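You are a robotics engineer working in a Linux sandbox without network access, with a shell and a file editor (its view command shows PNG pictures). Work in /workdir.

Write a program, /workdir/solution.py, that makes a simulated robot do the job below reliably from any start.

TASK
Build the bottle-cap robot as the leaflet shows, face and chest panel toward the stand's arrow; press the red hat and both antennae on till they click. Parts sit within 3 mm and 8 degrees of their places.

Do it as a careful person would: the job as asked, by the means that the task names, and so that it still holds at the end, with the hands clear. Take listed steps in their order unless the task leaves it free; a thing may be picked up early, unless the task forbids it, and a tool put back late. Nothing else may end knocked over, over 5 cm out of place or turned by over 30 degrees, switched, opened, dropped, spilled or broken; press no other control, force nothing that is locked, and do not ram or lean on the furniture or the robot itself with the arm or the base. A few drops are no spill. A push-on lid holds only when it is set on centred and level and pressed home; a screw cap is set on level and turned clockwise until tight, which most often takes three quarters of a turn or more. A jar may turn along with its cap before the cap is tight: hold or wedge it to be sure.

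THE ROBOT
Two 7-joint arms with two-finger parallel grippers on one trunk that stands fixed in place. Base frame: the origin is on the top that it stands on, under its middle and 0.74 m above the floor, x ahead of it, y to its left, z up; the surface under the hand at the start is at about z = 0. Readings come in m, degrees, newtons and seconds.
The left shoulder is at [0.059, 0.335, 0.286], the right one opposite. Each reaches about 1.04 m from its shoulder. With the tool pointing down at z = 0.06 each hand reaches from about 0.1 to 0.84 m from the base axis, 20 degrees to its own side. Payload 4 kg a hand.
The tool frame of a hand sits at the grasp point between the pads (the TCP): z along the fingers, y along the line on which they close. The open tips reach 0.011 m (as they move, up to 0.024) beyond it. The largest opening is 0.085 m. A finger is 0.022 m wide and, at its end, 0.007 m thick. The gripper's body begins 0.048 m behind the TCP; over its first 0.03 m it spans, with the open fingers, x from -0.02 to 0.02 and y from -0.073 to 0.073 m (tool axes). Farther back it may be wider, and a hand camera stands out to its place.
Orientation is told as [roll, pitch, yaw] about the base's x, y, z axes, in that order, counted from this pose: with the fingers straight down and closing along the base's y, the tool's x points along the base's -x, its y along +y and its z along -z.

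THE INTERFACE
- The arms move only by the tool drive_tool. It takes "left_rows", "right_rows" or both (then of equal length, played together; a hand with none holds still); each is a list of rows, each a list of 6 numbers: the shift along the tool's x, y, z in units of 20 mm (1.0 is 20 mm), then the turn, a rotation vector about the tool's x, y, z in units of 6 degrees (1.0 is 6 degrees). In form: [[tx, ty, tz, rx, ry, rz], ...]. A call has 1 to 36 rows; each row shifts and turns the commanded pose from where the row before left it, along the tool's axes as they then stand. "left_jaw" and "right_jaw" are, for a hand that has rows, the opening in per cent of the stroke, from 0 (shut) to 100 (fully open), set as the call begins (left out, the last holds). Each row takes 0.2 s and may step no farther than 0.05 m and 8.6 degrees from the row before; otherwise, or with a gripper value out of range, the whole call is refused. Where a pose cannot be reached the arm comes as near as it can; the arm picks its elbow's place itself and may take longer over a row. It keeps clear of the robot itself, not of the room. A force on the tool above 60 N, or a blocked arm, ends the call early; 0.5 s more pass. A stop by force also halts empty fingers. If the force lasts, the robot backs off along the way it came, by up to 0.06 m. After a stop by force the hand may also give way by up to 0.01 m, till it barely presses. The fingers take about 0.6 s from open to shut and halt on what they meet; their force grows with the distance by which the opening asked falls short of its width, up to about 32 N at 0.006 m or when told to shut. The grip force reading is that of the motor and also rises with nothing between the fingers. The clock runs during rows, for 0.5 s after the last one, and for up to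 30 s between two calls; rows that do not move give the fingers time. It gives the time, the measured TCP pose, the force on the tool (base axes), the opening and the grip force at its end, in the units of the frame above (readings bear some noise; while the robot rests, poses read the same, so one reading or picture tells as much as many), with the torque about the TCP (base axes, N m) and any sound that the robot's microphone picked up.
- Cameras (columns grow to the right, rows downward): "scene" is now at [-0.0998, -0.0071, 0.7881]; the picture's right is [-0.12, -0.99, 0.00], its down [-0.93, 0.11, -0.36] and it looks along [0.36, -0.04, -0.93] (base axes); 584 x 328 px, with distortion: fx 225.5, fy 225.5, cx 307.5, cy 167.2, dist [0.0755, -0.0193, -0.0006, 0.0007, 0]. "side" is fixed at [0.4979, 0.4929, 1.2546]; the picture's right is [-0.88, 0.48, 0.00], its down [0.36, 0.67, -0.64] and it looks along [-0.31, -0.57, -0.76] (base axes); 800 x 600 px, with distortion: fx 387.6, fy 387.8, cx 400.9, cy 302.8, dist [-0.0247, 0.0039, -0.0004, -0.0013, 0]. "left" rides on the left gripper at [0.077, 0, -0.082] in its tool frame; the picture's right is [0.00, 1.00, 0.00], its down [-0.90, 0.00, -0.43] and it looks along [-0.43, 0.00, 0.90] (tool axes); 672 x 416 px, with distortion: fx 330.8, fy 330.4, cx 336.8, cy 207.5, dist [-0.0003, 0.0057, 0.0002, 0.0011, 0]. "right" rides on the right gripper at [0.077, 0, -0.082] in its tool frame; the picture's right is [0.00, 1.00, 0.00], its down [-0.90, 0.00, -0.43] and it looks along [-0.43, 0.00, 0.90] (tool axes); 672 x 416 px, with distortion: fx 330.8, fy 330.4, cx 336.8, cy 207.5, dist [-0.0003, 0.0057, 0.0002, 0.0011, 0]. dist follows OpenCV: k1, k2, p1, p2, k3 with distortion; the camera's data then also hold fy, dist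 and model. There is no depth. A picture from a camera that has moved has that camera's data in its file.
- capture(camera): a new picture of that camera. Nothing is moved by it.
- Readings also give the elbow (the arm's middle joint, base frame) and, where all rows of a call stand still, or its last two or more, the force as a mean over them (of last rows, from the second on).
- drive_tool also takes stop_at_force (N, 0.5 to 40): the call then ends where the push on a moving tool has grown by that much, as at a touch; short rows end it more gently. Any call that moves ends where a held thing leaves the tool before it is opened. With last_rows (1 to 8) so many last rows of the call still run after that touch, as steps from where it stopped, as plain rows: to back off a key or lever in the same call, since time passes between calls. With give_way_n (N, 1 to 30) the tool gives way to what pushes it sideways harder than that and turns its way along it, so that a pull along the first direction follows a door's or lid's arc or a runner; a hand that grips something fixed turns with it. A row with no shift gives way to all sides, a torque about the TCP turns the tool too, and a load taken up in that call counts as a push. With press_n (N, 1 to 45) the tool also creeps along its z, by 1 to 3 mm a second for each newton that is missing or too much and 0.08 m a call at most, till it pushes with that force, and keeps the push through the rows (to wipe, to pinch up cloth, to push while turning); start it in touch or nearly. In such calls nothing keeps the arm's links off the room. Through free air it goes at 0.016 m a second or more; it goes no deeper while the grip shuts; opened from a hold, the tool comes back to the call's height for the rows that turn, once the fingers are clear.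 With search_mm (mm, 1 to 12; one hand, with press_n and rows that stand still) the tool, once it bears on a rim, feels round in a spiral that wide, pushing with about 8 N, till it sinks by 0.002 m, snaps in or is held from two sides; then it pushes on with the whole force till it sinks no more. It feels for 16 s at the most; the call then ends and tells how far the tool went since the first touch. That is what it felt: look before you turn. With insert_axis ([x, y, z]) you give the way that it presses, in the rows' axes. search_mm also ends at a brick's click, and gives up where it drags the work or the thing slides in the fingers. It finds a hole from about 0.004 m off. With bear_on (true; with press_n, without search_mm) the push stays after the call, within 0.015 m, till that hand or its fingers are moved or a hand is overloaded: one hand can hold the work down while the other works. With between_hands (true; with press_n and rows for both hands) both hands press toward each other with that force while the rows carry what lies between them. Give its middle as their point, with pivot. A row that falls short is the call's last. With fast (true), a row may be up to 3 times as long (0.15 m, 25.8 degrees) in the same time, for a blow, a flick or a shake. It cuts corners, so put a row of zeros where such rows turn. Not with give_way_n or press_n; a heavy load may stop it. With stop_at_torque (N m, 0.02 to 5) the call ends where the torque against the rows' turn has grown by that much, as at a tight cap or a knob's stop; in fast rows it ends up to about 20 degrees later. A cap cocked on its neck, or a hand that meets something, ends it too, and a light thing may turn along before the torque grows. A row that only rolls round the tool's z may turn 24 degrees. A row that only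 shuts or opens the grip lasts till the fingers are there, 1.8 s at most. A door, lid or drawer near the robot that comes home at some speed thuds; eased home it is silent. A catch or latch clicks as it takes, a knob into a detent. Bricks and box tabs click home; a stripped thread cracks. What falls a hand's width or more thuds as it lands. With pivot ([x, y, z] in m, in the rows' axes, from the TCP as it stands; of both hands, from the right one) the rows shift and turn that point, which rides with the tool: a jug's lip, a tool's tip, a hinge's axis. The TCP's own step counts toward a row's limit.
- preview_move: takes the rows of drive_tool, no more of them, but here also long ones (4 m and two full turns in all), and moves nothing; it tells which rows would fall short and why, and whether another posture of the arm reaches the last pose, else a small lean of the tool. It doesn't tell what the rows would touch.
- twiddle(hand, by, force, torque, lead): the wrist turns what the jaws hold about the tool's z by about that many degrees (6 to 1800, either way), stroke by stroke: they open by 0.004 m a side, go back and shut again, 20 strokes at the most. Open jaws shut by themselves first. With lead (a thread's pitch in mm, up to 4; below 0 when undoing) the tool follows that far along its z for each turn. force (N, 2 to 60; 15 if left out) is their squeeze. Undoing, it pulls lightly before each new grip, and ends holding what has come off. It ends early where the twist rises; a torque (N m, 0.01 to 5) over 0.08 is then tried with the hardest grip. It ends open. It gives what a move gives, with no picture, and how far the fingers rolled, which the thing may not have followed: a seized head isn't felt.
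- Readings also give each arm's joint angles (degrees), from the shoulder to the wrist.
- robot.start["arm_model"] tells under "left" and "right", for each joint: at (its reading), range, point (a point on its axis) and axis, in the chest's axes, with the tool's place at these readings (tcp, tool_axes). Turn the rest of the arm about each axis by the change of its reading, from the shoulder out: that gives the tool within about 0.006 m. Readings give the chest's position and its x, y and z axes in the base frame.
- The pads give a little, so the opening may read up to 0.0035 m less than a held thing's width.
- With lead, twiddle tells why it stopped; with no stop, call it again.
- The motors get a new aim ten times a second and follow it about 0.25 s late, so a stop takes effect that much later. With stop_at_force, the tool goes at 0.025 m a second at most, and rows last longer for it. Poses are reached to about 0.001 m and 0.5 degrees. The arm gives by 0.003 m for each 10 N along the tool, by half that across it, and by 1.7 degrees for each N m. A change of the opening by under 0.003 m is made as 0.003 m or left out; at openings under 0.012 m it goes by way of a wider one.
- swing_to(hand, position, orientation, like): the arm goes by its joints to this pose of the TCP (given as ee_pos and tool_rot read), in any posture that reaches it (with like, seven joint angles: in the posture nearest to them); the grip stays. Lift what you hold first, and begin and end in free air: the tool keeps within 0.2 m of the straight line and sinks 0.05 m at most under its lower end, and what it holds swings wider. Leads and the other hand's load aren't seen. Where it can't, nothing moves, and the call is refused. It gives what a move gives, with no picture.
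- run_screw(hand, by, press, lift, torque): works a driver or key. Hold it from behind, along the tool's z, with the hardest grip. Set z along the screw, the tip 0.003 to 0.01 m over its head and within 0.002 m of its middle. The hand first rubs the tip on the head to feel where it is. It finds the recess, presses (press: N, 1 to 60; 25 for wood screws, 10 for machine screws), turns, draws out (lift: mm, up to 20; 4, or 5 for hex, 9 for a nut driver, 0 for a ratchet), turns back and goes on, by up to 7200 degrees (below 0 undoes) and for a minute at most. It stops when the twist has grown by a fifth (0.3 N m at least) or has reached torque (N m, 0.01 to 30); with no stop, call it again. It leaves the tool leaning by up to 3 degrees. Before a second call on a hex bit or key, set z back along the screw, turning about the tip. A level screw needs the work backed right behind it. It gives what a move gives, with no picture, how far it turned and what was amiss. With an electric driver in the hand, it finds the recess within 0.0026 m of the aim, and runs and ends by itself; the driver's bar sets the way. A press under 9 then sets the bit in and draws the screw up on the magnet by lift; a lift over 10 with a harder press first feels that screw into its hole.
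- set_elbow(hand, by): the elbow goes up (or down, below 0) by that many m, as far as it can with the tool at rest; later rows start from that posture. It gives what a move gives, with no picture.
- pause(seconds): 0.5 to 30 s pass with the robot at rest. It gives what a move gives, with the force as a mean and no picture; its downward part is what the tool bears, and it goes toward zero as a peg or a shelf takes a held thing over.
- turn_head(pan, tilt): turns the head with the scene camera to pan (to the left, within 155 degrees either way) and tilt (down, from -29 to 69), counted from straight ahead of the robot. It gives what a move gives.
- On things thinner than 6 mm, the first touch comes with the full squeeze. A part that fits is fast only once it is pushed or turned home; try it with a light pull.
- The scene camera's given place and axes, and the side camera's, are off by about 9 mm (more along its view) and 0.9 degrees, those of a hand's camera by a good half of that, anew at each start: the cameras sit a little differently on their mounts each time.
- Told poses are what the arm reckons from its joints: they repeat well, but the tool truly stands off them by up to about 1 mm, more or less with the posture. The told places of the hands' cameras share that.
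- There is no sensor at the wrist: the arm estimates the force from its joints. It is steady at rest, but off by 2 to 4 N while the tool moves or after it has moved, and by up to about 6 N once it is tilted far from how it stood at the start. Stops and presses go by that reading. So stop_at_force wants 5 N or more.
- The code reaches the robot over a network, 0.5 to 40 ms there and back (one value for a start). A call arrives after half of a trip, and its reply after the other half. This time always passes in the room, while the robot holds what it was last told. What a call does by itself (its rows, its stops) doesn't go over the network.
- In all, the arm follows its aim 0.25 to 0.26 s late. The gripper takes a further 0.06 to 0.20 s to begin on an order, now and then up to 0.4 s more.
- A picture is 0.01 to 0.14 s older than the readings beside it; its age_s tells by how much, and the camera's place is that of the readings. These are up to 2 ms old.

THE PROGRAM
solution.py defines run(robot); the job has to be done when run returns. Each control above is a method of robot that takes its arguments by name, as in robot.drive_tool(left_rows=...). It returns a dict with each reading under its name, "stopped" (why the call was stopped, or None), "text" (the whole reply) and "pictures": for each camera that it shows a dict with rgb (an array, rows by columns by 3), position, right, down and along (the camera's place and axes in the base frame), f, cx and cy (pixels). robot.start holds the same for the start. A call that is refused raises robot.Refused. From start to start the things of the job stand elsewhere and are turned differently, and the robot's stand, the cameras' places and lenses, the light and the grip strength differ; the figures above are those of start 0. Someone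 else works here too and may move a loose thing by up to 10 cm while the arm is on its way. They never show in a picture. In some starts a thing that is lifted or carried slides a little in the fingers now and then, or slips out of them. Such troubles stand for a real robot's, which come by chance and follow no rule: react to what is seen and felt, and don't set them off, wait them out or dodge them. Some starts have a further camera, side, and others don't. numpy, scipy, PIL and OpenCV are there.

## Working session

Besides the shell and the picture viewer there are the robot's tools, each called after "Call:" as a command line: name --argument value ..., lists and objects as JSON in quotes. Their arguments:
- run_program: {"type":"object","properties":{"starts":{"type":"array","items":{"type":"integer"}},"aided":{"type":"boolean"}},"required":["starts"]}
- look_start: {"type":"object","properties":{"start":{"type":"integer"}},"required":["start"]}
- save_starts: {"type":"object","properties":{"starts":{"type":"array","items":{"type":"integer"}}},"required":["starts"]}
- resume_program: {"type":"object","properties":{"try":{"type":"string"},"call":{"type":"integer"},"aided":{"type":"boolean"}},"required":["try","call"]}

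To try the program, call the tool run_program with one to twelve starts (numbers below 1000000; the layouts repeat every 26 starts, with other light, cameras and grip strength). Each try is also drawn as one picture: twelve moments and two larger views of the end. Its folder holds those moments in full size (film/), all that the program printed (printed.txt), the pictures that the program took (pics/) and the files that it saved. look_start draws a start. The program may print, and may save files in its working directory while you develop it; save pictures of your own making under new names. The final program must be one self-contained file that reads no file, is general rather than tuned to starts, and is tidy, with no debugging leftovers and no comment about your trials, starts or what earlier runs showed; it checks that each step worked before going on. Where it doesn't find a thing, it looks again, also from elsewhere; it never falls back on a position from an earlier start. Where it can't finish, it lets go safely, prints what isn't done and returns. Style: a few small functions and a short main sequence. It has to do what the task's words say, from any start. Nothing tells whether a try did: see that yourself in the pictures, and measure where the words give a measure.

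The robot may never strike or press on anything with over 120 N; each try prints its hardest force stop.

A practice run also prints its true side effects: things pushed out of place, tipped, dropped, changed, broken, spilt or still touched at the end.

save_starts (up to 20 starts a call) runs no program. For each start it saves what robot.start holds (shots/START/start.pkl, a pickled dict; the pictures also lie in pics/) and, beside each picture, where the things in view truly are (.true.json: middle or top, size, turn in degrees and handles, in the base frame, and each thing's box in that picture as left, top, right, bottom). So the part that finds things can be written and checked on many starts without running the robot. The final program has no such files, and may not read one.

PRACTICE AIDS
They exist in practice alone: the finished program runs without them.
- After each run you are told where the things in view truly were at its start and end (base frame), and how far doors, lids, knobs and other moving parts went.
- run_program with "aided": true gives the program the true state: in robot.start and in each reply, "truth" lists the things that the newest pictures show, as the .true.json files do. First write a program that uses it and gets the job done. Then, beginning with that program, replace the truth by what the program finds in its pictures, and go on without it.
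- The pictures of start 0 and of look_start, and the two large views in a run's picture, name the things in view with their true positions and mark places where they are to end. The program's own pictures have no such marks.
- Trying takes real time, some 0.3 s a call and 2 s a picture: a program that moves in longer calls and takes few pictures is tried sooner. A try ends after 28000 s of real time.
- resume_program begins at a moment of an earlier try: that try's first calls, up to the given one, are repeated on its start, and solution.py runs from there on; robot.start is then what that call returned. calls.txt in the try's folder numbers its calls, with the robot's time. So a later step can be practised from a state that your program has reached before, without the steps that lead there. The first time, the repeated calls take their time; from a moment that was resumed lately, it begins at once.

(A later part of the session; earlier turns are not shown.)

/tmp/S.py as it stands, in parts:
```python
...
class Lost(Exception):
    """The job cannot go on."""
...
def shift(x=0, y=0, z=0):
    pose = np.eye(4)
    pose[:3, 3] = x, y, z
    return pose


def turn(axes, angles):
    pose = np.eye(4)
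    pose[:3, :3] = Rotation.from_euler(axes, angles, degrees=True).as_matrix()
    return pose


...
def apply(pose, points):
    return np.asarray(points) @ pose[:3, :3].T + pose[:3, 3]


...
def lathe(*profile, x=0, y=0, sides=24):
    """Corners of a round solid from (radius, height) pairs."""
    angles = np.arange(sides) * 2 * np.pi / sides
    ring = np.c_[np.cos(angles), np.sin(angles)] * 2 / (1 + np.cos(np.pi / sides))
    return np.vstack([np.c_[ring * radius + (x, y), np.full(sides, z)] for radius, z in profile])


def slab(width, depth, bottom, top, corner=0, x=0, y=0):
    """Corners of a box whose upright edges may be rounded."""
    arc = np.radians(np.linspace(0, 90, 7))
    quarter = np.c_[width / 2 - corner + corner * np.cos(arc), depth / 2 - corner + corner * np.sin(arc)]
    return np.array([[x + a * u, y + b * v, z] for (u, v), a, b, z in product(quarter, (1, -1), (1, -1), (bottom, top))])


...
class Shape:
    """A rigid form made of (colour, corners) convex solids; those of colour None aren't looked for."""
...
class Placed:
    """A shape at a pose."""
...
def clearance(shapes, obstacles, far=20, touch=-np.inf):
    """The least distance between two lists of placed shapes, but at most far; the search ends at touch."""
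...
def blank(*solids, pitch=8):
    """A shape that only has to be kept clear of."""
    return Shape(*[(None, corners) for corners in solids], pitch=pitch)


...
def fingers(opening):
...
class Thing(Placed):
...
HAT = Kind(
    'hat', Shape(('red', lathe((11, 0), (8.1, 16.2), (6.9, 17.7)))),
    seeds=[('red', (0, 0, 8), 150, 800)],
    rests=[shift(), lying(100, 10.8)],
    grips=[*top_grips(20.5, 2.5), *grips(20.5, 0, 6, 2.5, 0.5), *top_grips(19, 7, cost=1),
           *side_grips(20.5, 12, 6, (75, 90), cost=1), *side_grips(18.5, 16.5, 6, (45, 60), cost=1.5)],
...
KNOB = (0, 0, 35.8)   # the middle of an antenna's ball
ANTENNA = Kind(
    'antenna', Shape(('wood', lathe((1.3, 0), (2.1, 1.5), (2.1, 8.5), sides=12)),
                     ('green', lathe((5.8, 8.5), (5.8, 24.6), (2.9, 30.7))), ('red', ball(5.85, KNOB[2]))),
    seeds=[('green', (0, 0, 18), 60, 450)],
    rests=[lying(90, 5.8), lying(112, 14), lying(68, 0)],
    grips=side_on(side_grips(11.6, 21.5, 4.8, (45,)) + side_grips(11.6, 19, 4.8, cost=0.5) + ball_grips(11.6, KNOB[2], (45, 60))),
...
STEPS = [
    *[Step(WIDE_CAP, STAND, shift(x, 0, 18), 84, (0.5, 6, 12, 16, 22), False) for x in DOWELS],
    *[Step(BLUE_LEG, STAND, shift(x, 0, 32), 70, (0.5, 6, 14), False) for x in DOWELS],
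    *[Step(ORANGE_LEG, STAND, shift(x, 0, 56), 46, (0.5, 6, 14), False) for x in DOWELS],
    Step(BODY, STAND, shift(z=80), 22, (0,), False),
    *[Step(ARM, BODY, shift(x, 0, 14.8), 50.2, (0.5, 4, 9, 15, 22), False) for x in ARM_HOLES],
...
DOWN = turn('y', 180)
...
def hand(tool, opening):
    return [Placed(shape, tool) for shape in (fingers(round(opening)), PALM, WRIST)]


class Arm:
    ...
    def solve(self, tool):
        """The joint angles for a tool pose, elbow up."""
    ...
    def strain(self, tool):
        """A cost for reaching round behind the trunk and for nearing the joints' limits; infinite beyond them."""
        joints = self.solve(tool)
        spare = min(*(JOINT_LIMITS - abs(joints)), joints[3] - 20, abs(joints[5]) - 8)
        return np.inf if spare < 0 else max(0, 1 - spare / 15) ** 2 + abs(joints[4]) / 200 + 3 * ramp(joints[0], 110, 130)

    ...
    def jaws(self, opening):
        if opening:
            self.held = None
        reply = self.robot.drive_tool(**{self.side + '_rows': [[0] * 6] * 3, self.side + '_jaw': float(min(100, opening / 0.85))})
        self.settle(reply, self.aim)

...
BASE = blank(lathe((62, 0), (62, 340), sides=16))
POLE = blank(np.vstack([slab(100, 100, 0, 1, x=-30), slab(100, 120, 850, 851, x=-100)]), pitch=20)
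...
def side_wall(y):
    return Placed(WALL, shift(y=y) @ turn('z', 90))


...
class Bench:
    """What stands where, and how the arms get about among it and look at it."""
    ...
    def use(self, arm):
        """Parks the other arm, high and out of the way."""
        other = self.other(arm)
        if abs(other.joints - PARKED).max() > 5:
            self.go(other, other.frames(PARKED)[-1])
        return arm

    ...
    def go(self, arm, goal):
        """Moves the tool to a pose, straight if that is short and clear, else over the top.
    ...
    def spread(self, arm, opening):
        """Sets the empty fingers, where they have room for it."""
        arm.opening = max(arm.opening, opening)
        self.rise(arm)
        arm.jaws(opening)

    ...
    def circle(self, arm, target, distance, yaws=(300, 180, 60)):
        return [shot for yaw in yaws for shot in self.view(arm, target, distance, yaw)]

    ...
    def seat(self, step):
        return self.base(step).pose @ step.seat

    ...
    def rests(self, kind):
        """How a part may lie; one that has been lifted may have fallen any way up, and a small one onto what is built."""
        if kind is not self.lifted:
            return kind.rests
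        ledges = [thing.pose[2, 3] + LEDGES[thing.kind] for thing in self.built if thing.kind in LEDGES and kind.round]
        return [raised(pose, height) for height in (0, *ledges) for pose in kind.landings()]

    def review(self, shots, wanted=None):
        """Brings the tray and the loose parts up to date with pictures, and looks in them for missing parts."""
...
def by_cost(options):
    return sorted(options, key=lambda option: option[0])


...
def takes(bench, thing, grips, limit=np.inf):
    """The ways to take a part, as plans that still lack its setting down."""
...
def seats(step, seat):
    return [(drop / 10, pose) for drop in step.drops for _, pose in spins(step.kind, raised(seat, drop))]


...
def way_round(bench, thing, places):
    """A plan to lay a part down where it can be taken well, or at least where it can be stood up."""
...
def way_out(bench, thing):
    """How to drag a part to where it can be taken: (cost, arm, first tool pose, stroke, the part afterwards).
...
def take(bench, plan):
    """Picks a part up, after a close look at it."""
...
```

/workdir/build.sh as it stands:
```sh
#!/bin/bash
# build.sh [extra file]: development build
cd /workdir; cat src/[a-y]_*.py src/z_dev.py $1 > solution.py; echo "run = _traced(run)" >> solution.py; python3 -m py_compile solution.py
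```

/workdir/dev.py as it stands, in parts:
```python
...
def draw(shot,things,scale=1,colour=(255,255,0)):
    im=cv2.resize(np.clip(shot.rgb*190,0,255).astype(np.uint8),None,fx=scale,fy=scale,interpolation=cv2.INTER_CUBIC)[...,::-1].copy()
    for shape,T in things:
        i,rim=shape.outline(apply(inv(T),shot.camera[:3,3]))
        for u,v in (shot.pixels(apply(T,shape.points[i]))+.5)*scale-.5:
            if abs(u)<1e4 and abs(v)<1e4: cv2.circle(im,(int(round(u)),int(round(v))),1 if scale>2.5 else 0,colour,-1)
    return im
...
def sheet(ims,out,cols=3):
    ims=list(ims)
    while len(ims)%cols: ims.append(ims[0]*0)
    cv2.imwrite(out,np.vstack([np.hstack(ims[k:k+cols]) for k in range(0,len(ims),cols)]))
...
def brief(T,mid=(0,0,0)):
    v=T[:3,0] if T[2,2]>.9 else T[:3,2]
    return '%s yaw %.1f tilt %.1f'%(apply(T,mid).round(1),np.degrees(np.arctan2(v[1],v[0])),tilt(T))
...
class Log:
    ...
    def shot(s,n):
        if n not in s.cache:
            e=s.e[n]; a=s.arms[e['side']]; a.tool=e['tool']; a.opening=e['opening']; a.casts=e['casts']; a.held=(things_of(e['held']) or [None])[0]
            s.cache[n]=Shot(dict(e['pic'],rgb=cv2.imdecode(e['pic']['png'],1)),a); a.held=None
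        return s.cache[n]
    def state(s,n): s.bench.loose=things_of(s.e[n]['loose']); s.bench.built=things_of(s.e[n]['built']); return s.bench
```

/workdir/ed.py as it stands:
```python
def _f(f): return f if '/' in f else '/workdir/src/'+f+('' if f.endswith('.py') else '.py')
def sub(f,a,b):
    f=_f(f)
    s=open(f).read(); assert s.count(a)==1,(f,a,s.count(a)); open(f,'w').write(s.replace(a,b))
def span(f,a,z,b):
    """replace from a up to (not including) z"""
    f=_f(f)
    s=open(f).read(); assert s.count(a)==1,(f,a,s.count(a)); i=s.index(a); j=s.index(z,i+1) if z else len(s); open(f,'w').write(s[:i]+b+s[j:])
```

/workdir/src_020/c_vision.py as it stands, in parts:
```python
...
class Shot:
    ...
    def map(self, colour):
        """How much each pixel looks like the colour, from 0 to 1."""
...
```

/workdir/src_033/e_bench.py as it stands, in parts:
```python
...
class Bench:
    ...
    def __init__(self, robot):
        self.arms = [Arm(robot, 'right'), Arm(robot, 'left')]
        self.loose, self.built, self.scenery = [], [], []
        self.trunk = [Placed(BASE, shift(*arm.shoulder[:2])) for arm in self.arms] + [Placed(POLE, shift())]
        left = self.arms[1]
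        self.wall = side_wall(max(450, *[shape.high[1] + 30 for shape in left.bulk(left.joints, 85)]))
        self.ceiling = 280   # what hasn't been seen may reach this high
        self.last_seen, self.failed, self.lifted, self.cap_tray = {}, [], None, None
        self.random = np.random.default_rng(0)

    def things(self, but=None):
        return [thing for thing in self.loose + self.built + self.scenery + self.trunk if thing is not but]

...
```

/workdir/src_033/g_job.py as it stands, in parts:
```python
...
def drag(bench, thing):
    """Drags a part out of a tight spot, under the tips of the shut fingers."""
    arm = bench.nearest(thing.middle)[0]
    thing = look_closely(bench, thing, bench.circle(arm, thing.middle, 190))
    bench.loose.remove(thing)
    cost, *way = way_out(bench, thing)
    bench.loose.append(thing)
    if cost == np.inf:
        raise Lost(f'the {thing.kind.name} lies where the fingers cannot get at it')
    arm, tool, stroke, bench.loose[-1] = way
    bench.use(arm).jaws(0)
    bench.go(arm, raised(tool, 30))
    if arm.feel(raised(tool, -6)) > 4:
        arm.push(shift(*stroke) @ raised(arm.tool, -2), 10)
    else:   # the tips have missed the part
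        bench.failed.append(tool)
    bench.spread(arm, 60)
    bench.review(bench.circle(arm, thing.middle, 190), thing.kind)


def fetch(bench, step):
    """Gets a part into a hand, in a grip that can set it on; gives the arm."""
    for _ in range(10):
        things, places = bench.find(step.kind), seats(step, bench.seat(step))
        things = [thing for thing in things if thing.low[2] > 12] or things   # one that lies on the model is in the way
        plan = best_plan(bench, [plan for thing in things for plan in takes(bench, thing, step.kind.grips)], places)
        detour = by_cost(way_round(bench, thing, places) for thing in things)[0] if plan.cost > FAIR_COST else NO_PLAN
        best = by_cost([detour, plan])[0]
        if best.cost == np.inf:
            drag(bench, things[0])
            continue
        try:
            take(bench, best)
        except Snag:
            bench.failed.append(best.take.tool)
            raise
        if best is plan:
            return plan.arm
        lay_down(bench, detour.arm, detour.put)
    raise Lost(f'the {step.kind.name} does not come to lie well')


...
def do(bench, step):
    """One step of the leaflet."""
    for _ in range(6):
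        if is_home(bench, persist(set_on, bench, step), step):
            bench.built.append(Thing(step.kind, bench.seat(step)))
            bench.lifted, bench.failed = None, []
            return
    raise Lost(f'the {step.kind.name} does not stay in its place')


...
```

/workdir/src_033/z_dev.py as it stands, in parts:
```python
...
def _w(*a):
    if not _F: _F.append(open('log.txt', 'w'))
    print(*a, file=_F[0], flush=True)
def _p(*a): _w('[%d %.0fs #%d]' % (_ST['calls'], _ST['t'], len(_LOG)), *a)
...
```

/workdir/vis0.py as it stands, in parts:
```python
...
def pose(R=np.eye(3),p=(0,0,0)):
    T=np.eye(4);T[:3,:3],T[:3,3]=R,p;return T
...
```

View /workdir/v/a.png

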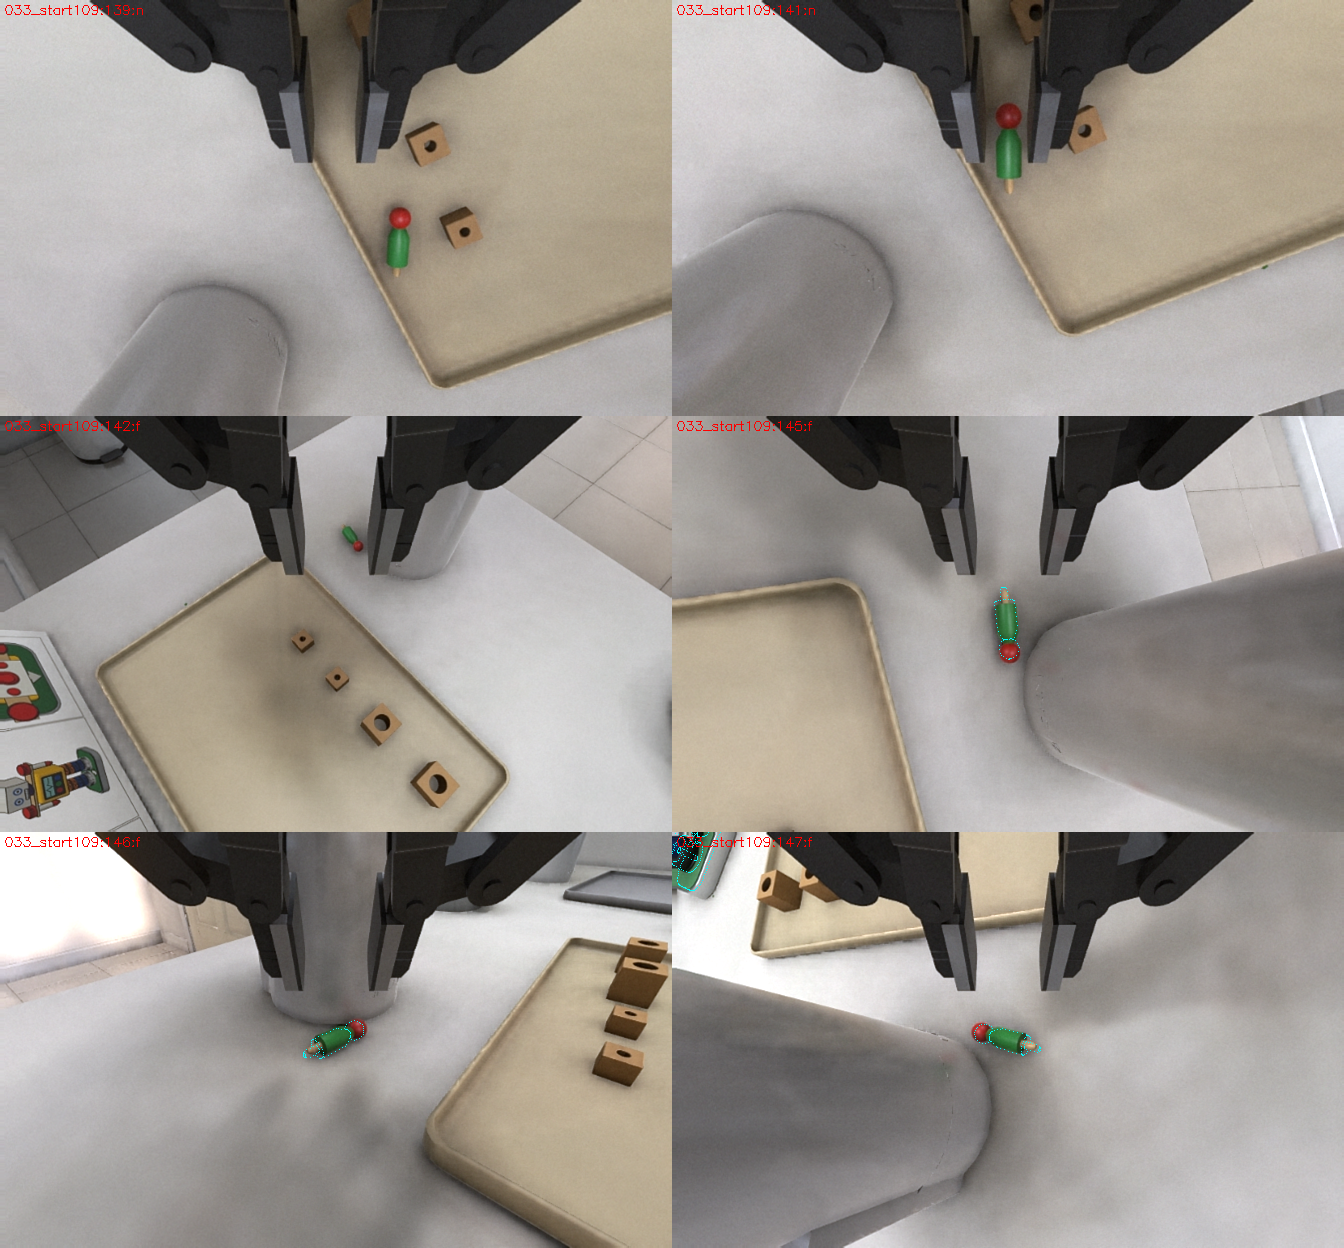

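View /workdir/runs/033_start109/film.png

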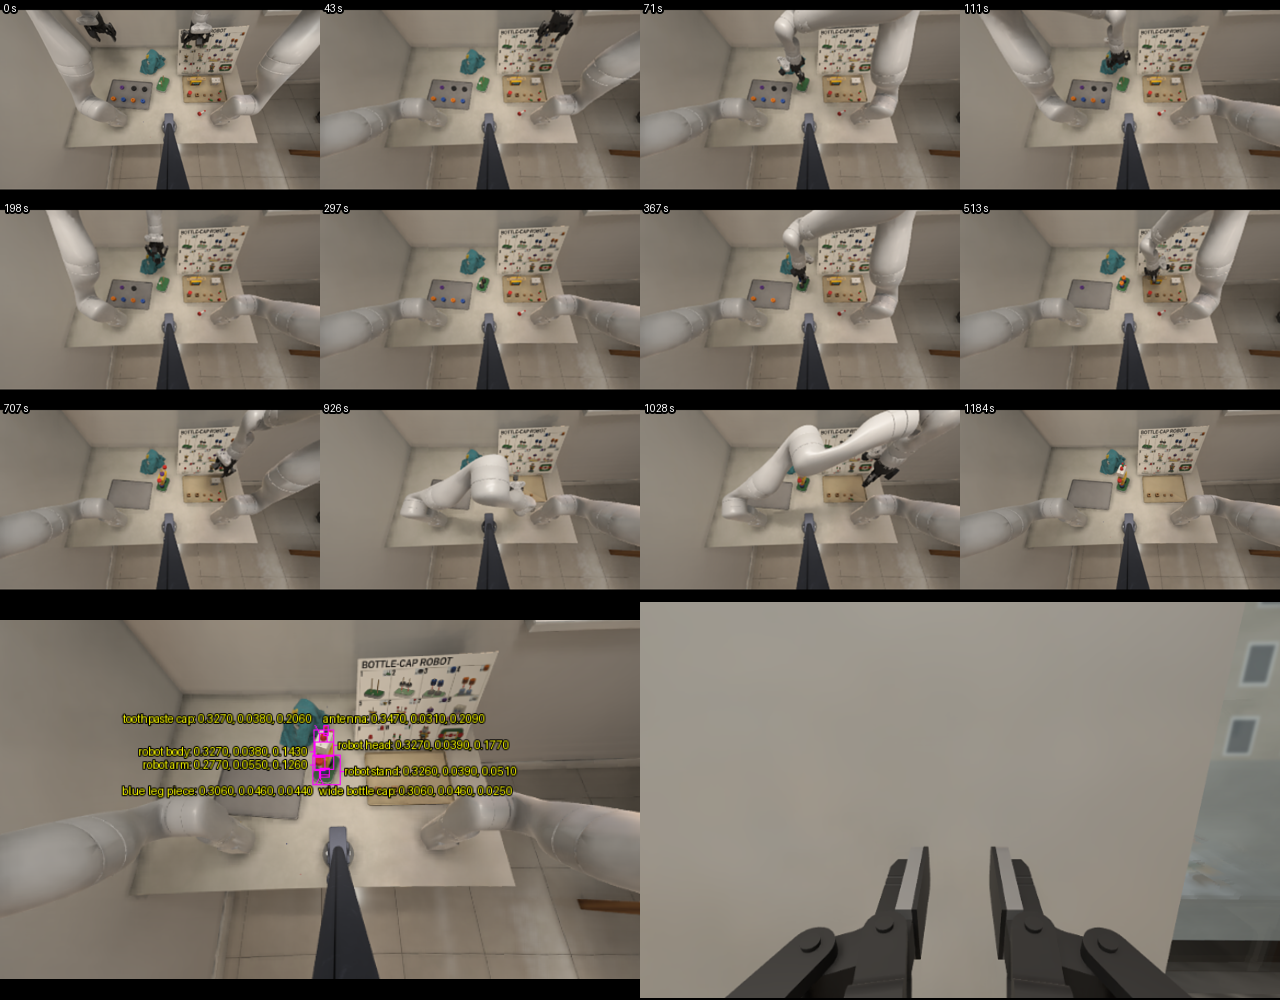

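```bash
cd /workdir; cat mkres.py; cat > t65.py <<'EOF'
from dev import *
L=Log('033_start109')
ims=[]
for n in (139,145,146,147):
    sh=L.shot(n)
    sp=Shape(('white',lathe((46,0),(46,156),sides=32)),pitch=3); sq=Shape(('white',lathe((62,0),(62,2),sides=32)),pitch=6)
    im=draw(sh,[(sp,shift(60,-330)),(sq,shift(60,-330))],1,(0,0,255))[::-1,::-1].copy(); ims.append(im)
sheet(ims,'v/b.png',2)
EOF
python3 t65.py; grep -l "keeps clear\|robot itself" runs/0[23]*/calls.txt 2>/dev/null | head -3; grep -h "fell short\|will not go" runs/0[123]*/log.txt | cut -c1-220 | sed 's/^\[[^]]*\]//' | sort | uniq -c | sort -rn | head
```

```text
"""mkres.py RUN step [extra code]: build a solution that resumes at the beginning of a step; prints the call number"""
import sys,re,pickle,base64,subprocess,glob
d=glob.glob('/workdir/runs/%s'%sys.argv[1])[0]; log=pickle.load(open(d+'/log.pkl','rb'))
call,n=map(int,re.search(r'\[(\d+) \d+s #(\d+)\] ==== STEP %s '%sys.argv[2],open(d+'/log.txt').read()).groups())
import os
if 'N' in os.environ: n=int(os.environ['N']); call=log['shots'][n-1]['call']
e=log['shots'][n]; L=lambda l:[(k,p.tolist()) for k,p in l]
import numpy as np
st=dict(ct=np.mean([p[:2,3] for k,p in log['shots'][19]['loose'] if 'cap' in k or 'leg' in k],axis=0).tolist(),loose=L(e['loose']),built=L(e['built']),tray=log['scenery'][0].tolist(),mounts={k:m.tolist() for k,m in log['mounts'].items()},
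        casts={s:[c.tolist() for c in [x for x in log['shots'] if x['side']==s][-1]['casts']] for s in ('left','right')},wall=max([450]+[p[1,3]+190 for k,p in log['shots'][18]['loose']]))
open('/tmp/res.py','w').write('''
_STATE = %r
def _survey(b):
    by = {k.name: k for k in PARTS + [STAND]}
    b.loose, b.built = ([Thing(by[k], np.array(p)) for k, p in _STATE[w]] for w in ('loose', 'built'))
    b.scenery = around_tray(np.array(_STATE['tray'])); b.wall = side_wall(float(_STATE['wall'])); b.ceiling = 14; b.cap_tray = np.array(_STATE['ct'])
    for a in b.arms: a.mount = np.array(_STATE['mounts'][a.side]); a.casts = [np.array(c) for c in _STATE['casts'][a.side]]
Bench.survey = _survey
_run, _do = run, do
def do(b, step):
    if [s is step for s in STEPS].index(True) + 1 >= len(b.built): _do(b, step)
def run(robot):
    robot.start = dict(robot.pause(seconds=0.5)); robot.start['pictures'] = {s: robot.capture(camera=s)['pictures'][s] for s in ('left', 'right')}
    _run(robot)
%s
'''%({**st,'wall':float(st['wall'])},sys.argv[3] if len(sys.argv)>3 else ''))
subprocess.run(['./build.sh','/tmp/res.py']); print('resume at call',call)
      9  SNAG the right arm fell short
      9  SNAG the left arm fell short
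      2  SNAG the left arm will not go there: it found no way there; nothing moved
```

View /workdir/v/b.png

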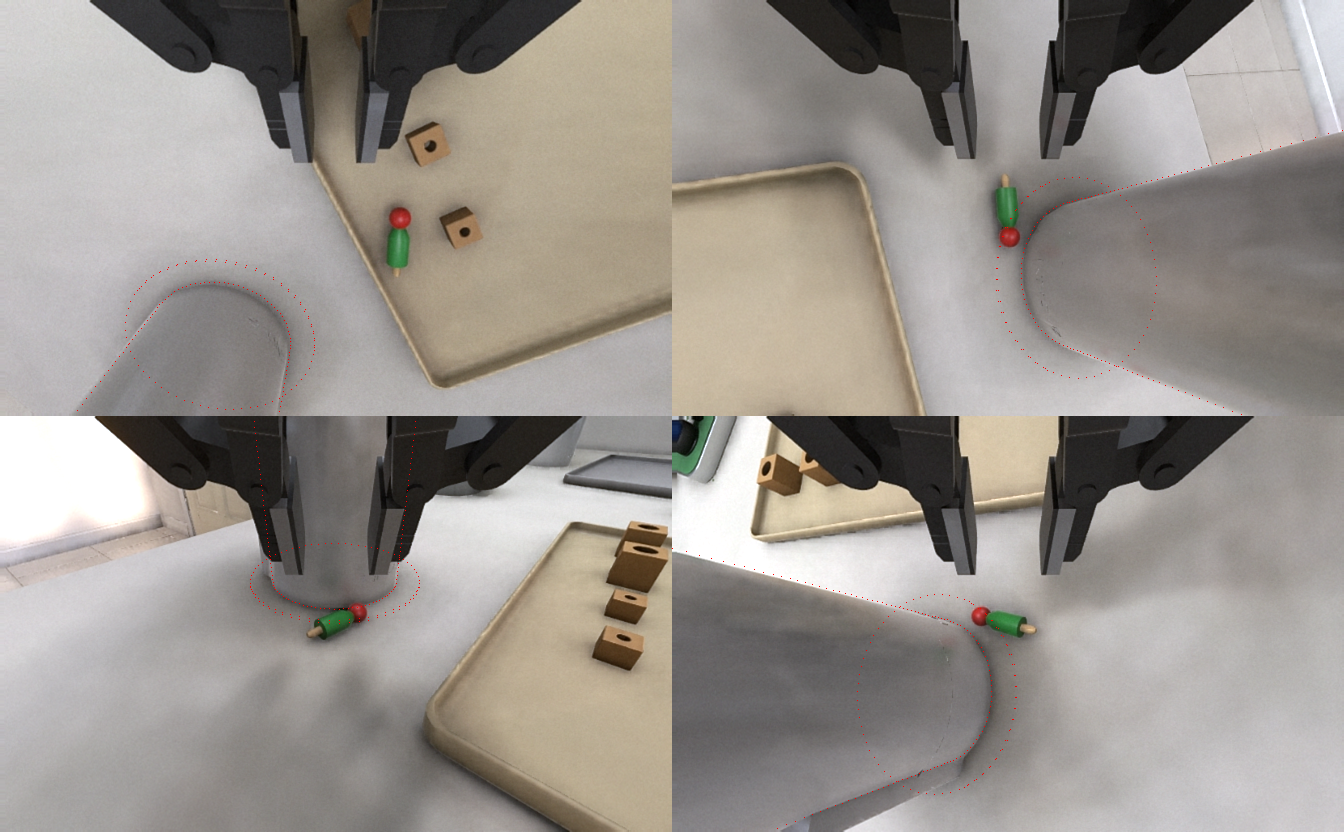

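```bash
cd /workdir && cat > t66.py <<'EOF'
from dev import *
L=Log('033_start109'); b=L.state(147); b.ceiling=14; b.cap_tray=np.array([240,270.])
b.wall=side_wall(583)
b.review([L.shot(n) for n in (145,146,147)],ANTENNA)
t=[t for t in b.loose if t.kind is ANTENNA][0]; print(brief(t.pose,t.shape.middle))
step=STEPS[13]; places=seats(step,b.seat(step))
for r in (62,56,52,48):
    B=blank(lathe((r,0),(r,160),sides=24),slab(20,60,0,80,x=-48),lathe((62,160),(62,340),sides=16))
    b.trunk[:2]=[Placed(B,shift(*a.shoulder[:2])) for a in b.arms]
    t0=time.time()
    pl=by_cost(takes(b,t,[*ANTENNA.grips,*ANTENNA.rescues]))
    print('r',r,len(pl))
    for p in pl[:5]:
        T=p.take.tool
        print('   ',p.arm.side,'%.1f'%p.cost,'w',p.grip.width,'open',p.take.opening,T[:3,3].round(0),T[:3,2].round(2),p.arm.solve(T).round(0),'clear46 %.1f'%clearance(hand(T,p.take.opening),[Placed(blank(lathe((46,0),(46,160),sides=32),pitch=3),shift(60,-330))],60))
    w=way_round(b,t,places); print('   way_round',w.cost)
    b.loose.remove(t); o=way_out(b,t); b.loose.append(t); print('   way_out',o[0],o[1].side if len(o)>1 else '',o[3:4],'%.0fs'%(time.time()-t0))
EOF
python3 t66.py
```

```text
[ 104.5 -381.     5.1] yaw 78.3 tilt 89.7
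r 62 0
   way_round inf
   way_out inf  () 5s
r 56 0
   way_round inf
   way_out inf  () 5s
r 52 0
   way_round inf
   way_out inf  () 5s
r 48 1
    right 7.6 w 11.6 open 19.6 [ 101. -399.   26.] [ 0.14  0.7  -0.7 ] [-91.  50.  -0. 137. -13.  38.   2.] clear46 3.4
   way_round 12.539465194219108
   way_out inf  () 14s
```

```bash
cd /workdir && python3 - <<'EOF'
from ed import sub
sub('e_bench','BASE = blank(lathe((62, 0), (62, 340), sides=16))','BASE = blank(lathe((48, 0), (48, 160)), slab(20, 60, 0, 80, x=-48), lathe((62, 160), (62, 340), sides=16))')
EOF
cat > /tmp/extra.py <<'EOF'
_sv = Bench.survey
def _survey2(b):
    _sv(b)
    for arm in b.arms:
        b.use(arm); arm.jaws(0)
        for bearing, spin in ((-60, 0), (-60, 90)) if arm.side == 'right' else ((35, 180),):
            tool = shift(60, -330, 0) @ turn('z', bearing) @ shift(115, 0, 60) @ turn('y', 45) @ DOWN @ turn('z', spin)
            _p('probe', arm.side, bearing, spin, arm.strain(tool), arm.solve(tool).round(0))
            if arm.strain(tool) == np.inf: continue
            try: b.go(arm, tool)
            except Snag: continue
            way = apply(turn('z', bearing), (-2, 0, 0)) @ tool[:3, :3] / 20
            r = arm.robot.preview_move(**{arm.side + '_rows': [[*way, 0, 0, 0]] * 30})
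            ring = [Placed(blank(lathe((46, 0), (46, 160), sides=32), pitch=3), shift(60, -330))]
            _p('clear', [round(clearance(hand(shift(*apply(turn('z', bearing), (-2 * k, 0, 0))) @ tool, 0), ring, 60)) for k in range(1, 31)])
            _w(r['text'][:900])
        b.spread(arm, 60)
Bench.survey = _survey2
EOF
N=145 python3 mkres.py 033_start109 14 "$(cat /tmp/extra.py)"; python3 - <<'EOF'
from dev import *
L=Log('033_start109')
for arm in L.bench.arms:
  for bearing,spin in ((-60,0),(-60,90),(35,0),(35,180),(35,90),(20,90),(0,90)):
    tool = shift(60, -330, 0) @ turn('z', bearing) @ shift(115, 0, 60) @ turn('y', 45) @ DOWN @ turn('z', spin)
    print(arm.side,bearing,spin,tool[:3,2].round(2),arm.strain(tool),arm.solve(tool).round(0))
EOF
```

```text
resume at call 677
right -60 0 [-0.35  0.61 -0.71] inf [-60.  44.  -0. 128.  -0.  53. 180.]
right -60 90 [-0.35  0.61 -0.71] 0.0007629831545007843 [-60.  44.  -0. 128.  -0.  53.  90.]
right 35 0 [-0.58 -0.41 -0.71] inf [  35.   44.   -0.  128.    0.   53. -180.]
right 35 180 [-0.58 -0.41 -0.71] 0.0007629831545007816 [ 35.  44.  -0. 128.   0.  53.   0.]
right 35 90 [-0.58 -0.41 -0.71] 0.0007629831545007816 [ 35.  44.  -0. 128.   0.  53.  90.]
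right 20 90 [-0.66 -0.24 -0.71] 0.0007629831545007878 [ 20.  44.  -0. 128.  -0.  53.  90.]
right 0 90 [-0.71  0.   -0.71] 0.0007629831545007526 [  0.  44.  -0. 128.  -0.  53.  90.]
left -60 0 [-0.35  0.61 -0.71] inf [ 80.  90.   0.   0. -19. 131. 153.]
left -60 90 [-0.35  0.61 -0.71] inf [  80.   90.    0.    0.  -19.  131. -117.]
left 35 0 [-0.58 -0.41 -0.71] 0.303498826515698 [ 60.  55.   0.  86. -61.  54. 130.]
left 35 180 [-0.58 -0.41 -0.71] 0.303498826515698 [ 60.  55.   0.  86. -61.  54. -50.]
left 35 90 [-0.58 -0.41 -0.71] 0.303498826515698 [  60.   55.    0.   86.  -61.   54. -140.]
left 20 90 [-0.66 -0.24 -0.71] 0.23778686901597648 [  60.   64.    0.   63.  -48.   71. -146.]
left 0 90 [-0.71  0.   -0.71] inf [  63.   91.    0.    0.  -42.  108. -160.]
```

```bash
cd /workdir && sed -i 's/((-60, 0), (-60, 90)) if/((-60, 180), (-60, 90)) if/' /tmp/extra.py && N=145 python3 mkres.py 033_start109 14 "$(cat /tmp/extra.py)"
```

```text
resume at call 677
```

Call:
resume_program --try "033_start109" --call 677

```text
start 109: the program ran to its end; ended at 1225 s after 39 calls; force stops 0; side effects: none; picture: runs/034_start109/film.png
truly, at the start (base frame, m): robot stand middle [0.324, 0.041, 0.051], turned 161.0 degrees; wide bottle cap middle [0.287, 0.179, 0.011], turned -96.0 degrees; blue leg piece middle [0.189, 0.184, 0.016], turned -96.0 degrees; orange leg piece middle [0.211, 0.393, 0.016], turned -96.0 degrees; robot arm middle [0.229, -0.15, 0.035], turned -90.0 degrees; wide bottle cap middle [0.296, 0.258, 0.011], turned -96.0 degrees; blue leg piece middle [0.204, 0.323, 0.016], turned -96.0 degrees; orange leg piece middle [0.197, 0.254, 0.016], turned -96.0 degrees; robot arm middle [0.099, -0.231, 0.01], turned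 -158.0 degrees; robot body middle [0.332, -0.203, 0.067], turned -90.0 degrees; bottle cap middle [0.305, 0.348, 0.01], turned -96.0 degrees; robot head middle [0.332, -0.35, 0.024], turned -90.0 degrees; antenna middle [0.252, -0.38, 0.01], turned -133.0 degrees; antenna middle [0.189, -0.306, 0.01], turned 154.0 degrees; toothpaste cap middle [0.191, -0.364, 0.013], turned 63.0 degrees; robot leaflet middle [0.508, -0.283, 0.133], turned -89.0 degrees
truly, at the end (base frame, m): robot stand middle [0.326, 0.039, 0.051], turned 161.0 degrees; wide bottle cap middle [0.306, 0.046, 0.025], turned -24.0 degrees; blue leg piece middle [0.306, 0.046, 0.044], turned -105.0 degrees; robot arm middle [0.277, 0.055, 0.126], turned -81.0 degrees; robot body middle [0.327, 0.038, 0.143], turned 162.0 degrees; robot head middle [0.327, 0.039, 0.177], turned 160.0 degrees; antenna middle [0.347, 0.031, 0.209], turned 45.0 degrees; toothpaste cap middle [0.327, 0.038, 0.206], turned 29.0 degrees
Not finished: the antenna lies where the fingers cannot get at it. Parts not set on: antenna.
```

```bash
cd /workdir && cut -c1-600 runs/034_start109/log.txt | head -60
```

```text
[4 1132s #0] probe right -60 180 0.0007629831545007843 [-60.  44.  -0. 128.  -0.  53.   0.]
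[6 1138s #0] clear [31, 29, 28, 27, 25, 24, 22, 21, 19, 18, 17, 15, 14, 12, 11, 10, 8, 7, 5, 4, 2, 0, -2, -4, -6, -8, -10, -12, -14, -16]
every row is in reach
[6 1138s #0] probe right -60 90 0.0007629831545007843 [-60.  44.  -0. 128.  -0.  53.  90.]
[8 1143s #0] clear [36, 34, 33, 32, 30, 29, 27, 26, 25, 23, 22, 20, 19, 17, 15, 14, 12, 10, 8, 7, 5, 3, 1, -1, -3, -5, -7, -9, -11, -13]
every row is in reach
[13 1153s #0] probe left 35 180 0.303498826515698 [ 60.  55.   0.  86. -61.  54. -50.]
[17 1160s #0] clear [31, 29, 28, 26, 25, 24, 22, 21, 19, 18, 17, 15, 14, 12, 11, 9, 8, 7, 5, 4, 2, 0, -2, -4, -6, -8, -10, -12, -14, -16]
every row is in reach
[19 1162s #0] ==== STEP 14 antenna
[36 1206s #3] review [0, 1, 2] antenna missing [] tray [ 283.9 -267.     1.3] yaw -90.2
       antenna [ 104.5 -380.8    5.1] yaw 78.2 tilt 89.9 sup 0.89/202
[36 1206s #3] DRAG antenna [ 104.5 -380.8    5.1] yaw 78.2 tilt 89.9 inf ()
[39 1225s #3] END cpu 10 pictures 3
```

```bash
cd /workdir && nproc && cat > t67.py <<'EOF'
"""dead zones for a fallen antenna"""
from dev import *
from multiprocessing import Pool
RUN=os.environ.get('RUN','033_start109'); KIND=globals()[os.environ.get('KIND','ANTENNA')]
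L=Log(RUN); n=[k for k,e in enumerate(L.e) if len(e['built'])==14][-1]
b=L.state(n); b.ceiling=14; b.cap_tray=np.array([240,b.scenery[0].pose[1,3]+535]); b.wall=side_wall(583); b.loose=[]
step=STEPS[13] if KIND is ANTENNA else STEPS[11] if KIND is HAT else STEPS[8]
places=seats(step,b.seat(step))
real=[Placed(blank(lathe((46,0),(46,160),sides=32),slab(20,56,0,80,x=-46),pitch=3),shift(60,-330)),b.scenery[0],b.built[0]]
tray=b.scenery[0]
def sample(k):
    rng=np.random.default_rng(k); cat=os.environ.get('CAT','base')
    while True:
        rest=KIND.rests[0] if KIND is not HAT else KIND.rests[1]
        if cat=='base': a=rng.uniform(-100,110); xy=apply(shift(60,-330)@turn('z',a),(rng.uniform(50,95),0,0))[:2]
        elif cat=='stand': xy=b.built[0].middle[:2]+rng.uniform(-100,100,2)
        else: xy=tray.middle[:2]+rng.uniform(-1,1,2)*(140,190)
        inside=(abs(apply(tray.back,[*xy,0])[:2])<(151,106)).all()
        laid=Placed(KIND.shape,rest)
        t=Thing(KIND,shift(*xy,4*inside)@turn('z',rng.uniform(0,360))@shift(*-laid.middle[:2],-laid.low[2])@rest)
        c=clearance([t],real+b.built,30)
        if 0<c<float(os.environ.get('GAP',8)): return t,c
def job(k):
    t,c=sample(k); b.loose=[t]
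    if takes(b,t,[*KIND.grips,*KIND.rescues]): return k,'take',0
    b.loose=[]; o=way_out(b,t)
    return k,('dead' if o[0]==np.inf else 'drag'),o[0]
if __name__=='__main__':
    res=Pool(int(os.environ.get('P',4))).map(job,range(int(sys.argv[1])),1)
    from collections import Counter
    print(os.environ.get('CAT','base'),Counter(r[1] for r in res))
    if len(sys.argv)>2:
      for k,w,c in res:
        if w!='take': t,g=sample(k); print(k,w,'%.1f'%c,brief(t.pose,t.shape.middle),'gap %.1f'%g)
EOF
for c in base stand tray; do ( time CAT=$c timeout 550 python3 t67.py 60 ) 2>&1 | grep -v '^$\|user\|sys' & done; wait
```

```text
2
tray Counter({'take': 39, 'drag': 11, 'dead': 10})
real	4m59.256s
base Counter({'take': 32, 'dead': 21, 'drag': 7})
real	5m57.174s
stand Counter({'take': 32, 'drag': 19, 'dead': 9})
real	7m29.722s
```

```bash
cd /workdir && cat >> t67.py <<'EOF'
    im=np.full((900,1400,3),255,np.uint8)
    px=lambda p:(int(700-(p[1]+200)*2),int(900-(p[0]+10)*2))
    for o in real+b.built+[b.scenery[1]]:
        for p in o.skin[o.skin[:,2]<100]: cv2.circle(im,px(p),0,(120,120,120),-1)
    for k,w,c in res:
        t,g=sample(k); col={'take':(0,170,0),'drag':(255,120,0),'dead':(0,0,255)}[w]
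        cv2.line(im,px(t.pose[:3,3]),px(apply(t.pose,KNOB)),col,3); cv2.circle(im,px(apply(t.pose,KNOB)),7,col,-1)
        if w=='dead': cv2.putText(im,str(k),px(t.middle+(-12,-10,0)),0,.5,(0,0,0),1)
    cv2.imwrite('v/dead_%s.png'%os.environ.get('CAT','base'),im)
EOF
( for c in tray base; do P=2 CAT=$c python3 t67.py 60; done; python3 -c "
import cv2,numpy as np
cv2.imwrite('v/dead.png',np.minimum(cv2.imread('v/dead_tray.png'),cv2.imread('v/dead_base.png')))" )
```

```text
tray Counter({'take': 39, 'drag': 11, 'dead': 10})
base Counter({'take': 32, 'dead': 21, 'drag': 7})
```

View /workdir/v/dead.png

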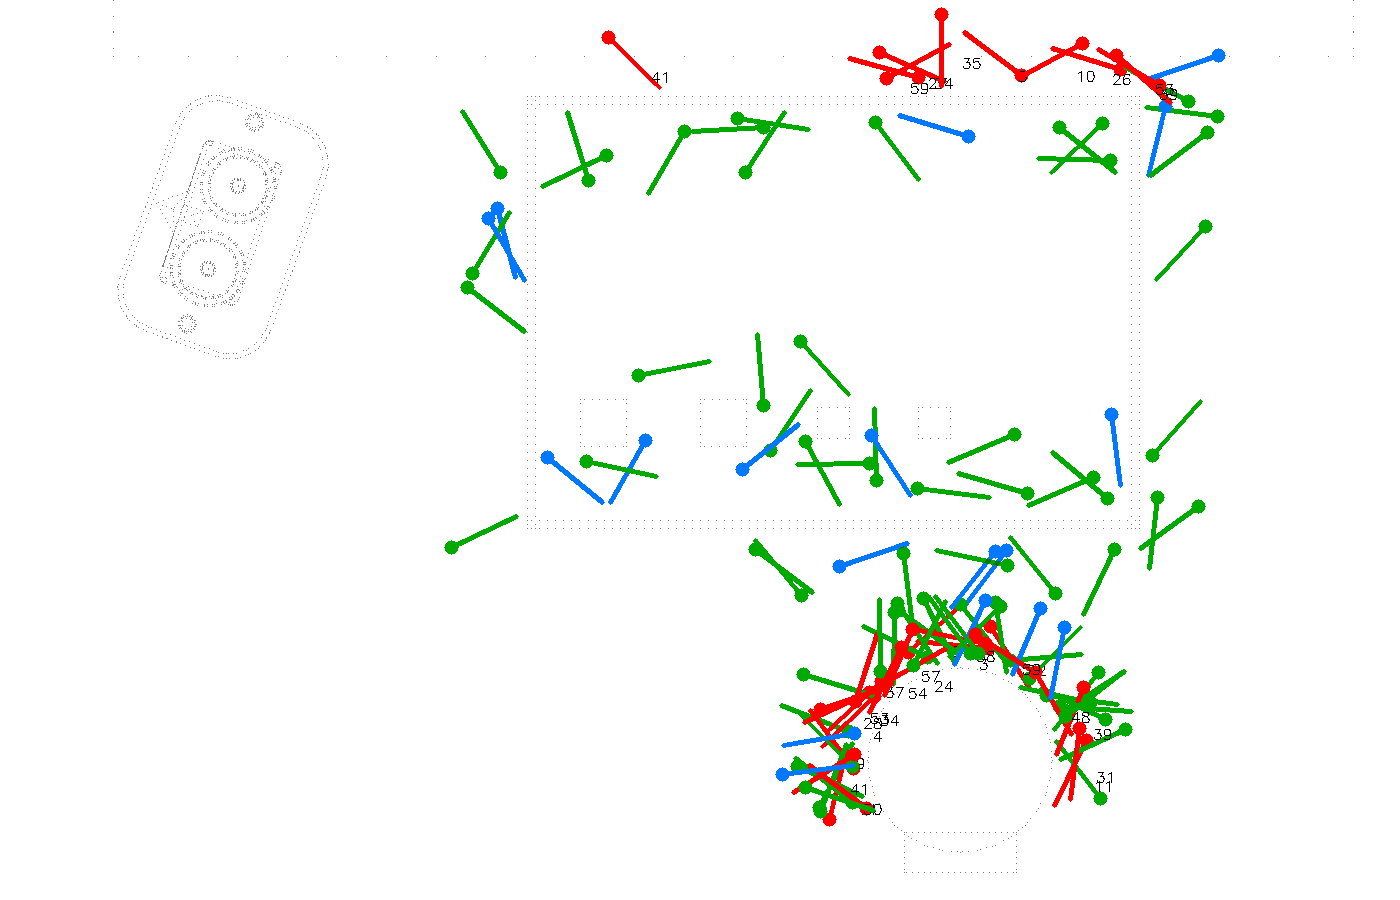

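```bash
cd /workdir && python3 - <<'EOF'
from ed import sub
sub('e_bench','BASE = blank(lathe((48, 0), (48, 160)), slab(20, 60, 0, 80, x=-48), lathe((62, 160), (62, 340), sides=16))',
'''BASE = blank(lathe((62, 0), (62, 340), sides=16))
BARE_BASE = blank(lathe((47, 0), (47, 160)), slab(20, 60, 0, 80, x=-48), lathe((62, 160), (62, 340), sides=16))   # without a margin''')
sub('e_bench','''        self.trunk = [Placed(BASE, shift(*arm.shoulder[:2])) for arm in self.arms] + [Placed(POLE, shift())]
''','''        self.skirt(BASE)
''')
sub('e_bench','''    def things(self, but=None):''','''    def skirt(self, base):
        """Sets the shape that is kept clear of round the base of each arm."""
        self.trunk = [Placed(base, shift(*arm.shoulder[:2])) for arm in self.arms] + [Placed(POLE, shift())]

    def things(self, but=None):''')
sub('g_job','''    if cost == np.inf:
        raise Lost(f'the {thing.kind.name} lies where the fingers cannot get at it')
    arm, tool''','''    if cost == np.inf:
        return bench.skirt(BARE_BASE)
    arm, tool''')
sub('g_job','''    """Drags a part out of a tight spot, under the tips of the shut fingers."""''',
'''    """Drags a part out of a tight spot, under the tips of the shut fingers; failing that, allows less room at the bases."""''')
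sub('g_job','''    raise Lost(f'the {step.kind.name} does not come to lie well')''','''    raise Lost(f'the {step.kind.name} lies where the fingers cannot get at it')''')
sub('g_job','''            bench.lifted, bench.failed = None, []
''','''            bench.lifted, bench.failed = None, []
            bench.skirt(BASE)
''')
EOF
N=145 python3 mkres.py 033_start109 14
```

```text
resume at call 677
```

Call:
resume_program --try "033_start109" --call 677

```text
start 109: the program ran to its end; ended at 1656 s after 148 calls; force stops 0; side effects: none; picture: runs/035_start109/film.png
truly, at the start (base frame, m): robot stand middle [0.324, 0.041, 0.051], turned 161.0 degrees; wide bottle cap middle [0.287, 0.179, 0.011], turned -96.0 degrees; blue leg piece middle [0.189, 0.184, 0.016], turned -96.0 degrees; orange leg piece middle [0.211, 0.393, 0.016], turned -96.0 degrees; robot arm middle [0.229, -0.15, 0.035], turned -90.0 degrees; wide bottle cap middle [0.296, 0.258, 0.011], turned -96.0 degrees; blue leg piece middle [0.204, 0.323, 0.016], turned -96.0 degrees; orange leg piece middle [0.197, 0.254, 0.016], turned -96.0 degrees; robot arm middle [0.099, -0.231, 0.01], turned -158.0 degrees; robot body middle [0.332, -0.203, 0.067], turned -90.0 degrees; bottle cap middle [0.305, 0.348, 0.01], turned -96.0 degrees; robot head middle [0.332, -0.35, 0.024], turned -90.0 degrees; antenna middle [0.252, -0.38, 0.01], turned -133.0 degrees; antenna middle [0.189, -0.306, 0.01], turned 154.0 degrees; toothpaste cap middle [0.191, -0.364, 0.013], turned 63.0 degrees; robot leaflet middle [0.508, -0.283, 0.133], turned -89.0 degrees
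truly, at the end (base frame, m): robot stand middle [0.326, 0.039, 0.051], turned 161.0 degrees; wide bottle cap middle [0.306, 0.046, 0.025], turned -24.0 degrees; blue leg piece middle [0.306, 0.046, 0.044], turned -105.0 degrees; robot arm middle [0.277, 0.055, 0.126], turned -81.0 degrees; robot body middle [0.327, 0.038, 0.143], turned 162.0 degrees; robot head middle [0.327, 0.039, 0.177], turned 160.0 degrees; antenna middle [0.347, 0.031, 0.209], turned 45.0 degrees; toothpaste cap middle [0.327, 0.038, 0.206], turned 29.0 degrees
Not finished: the antenna lies where the fingers cannot get at it. Parts not set on: antenna.
```

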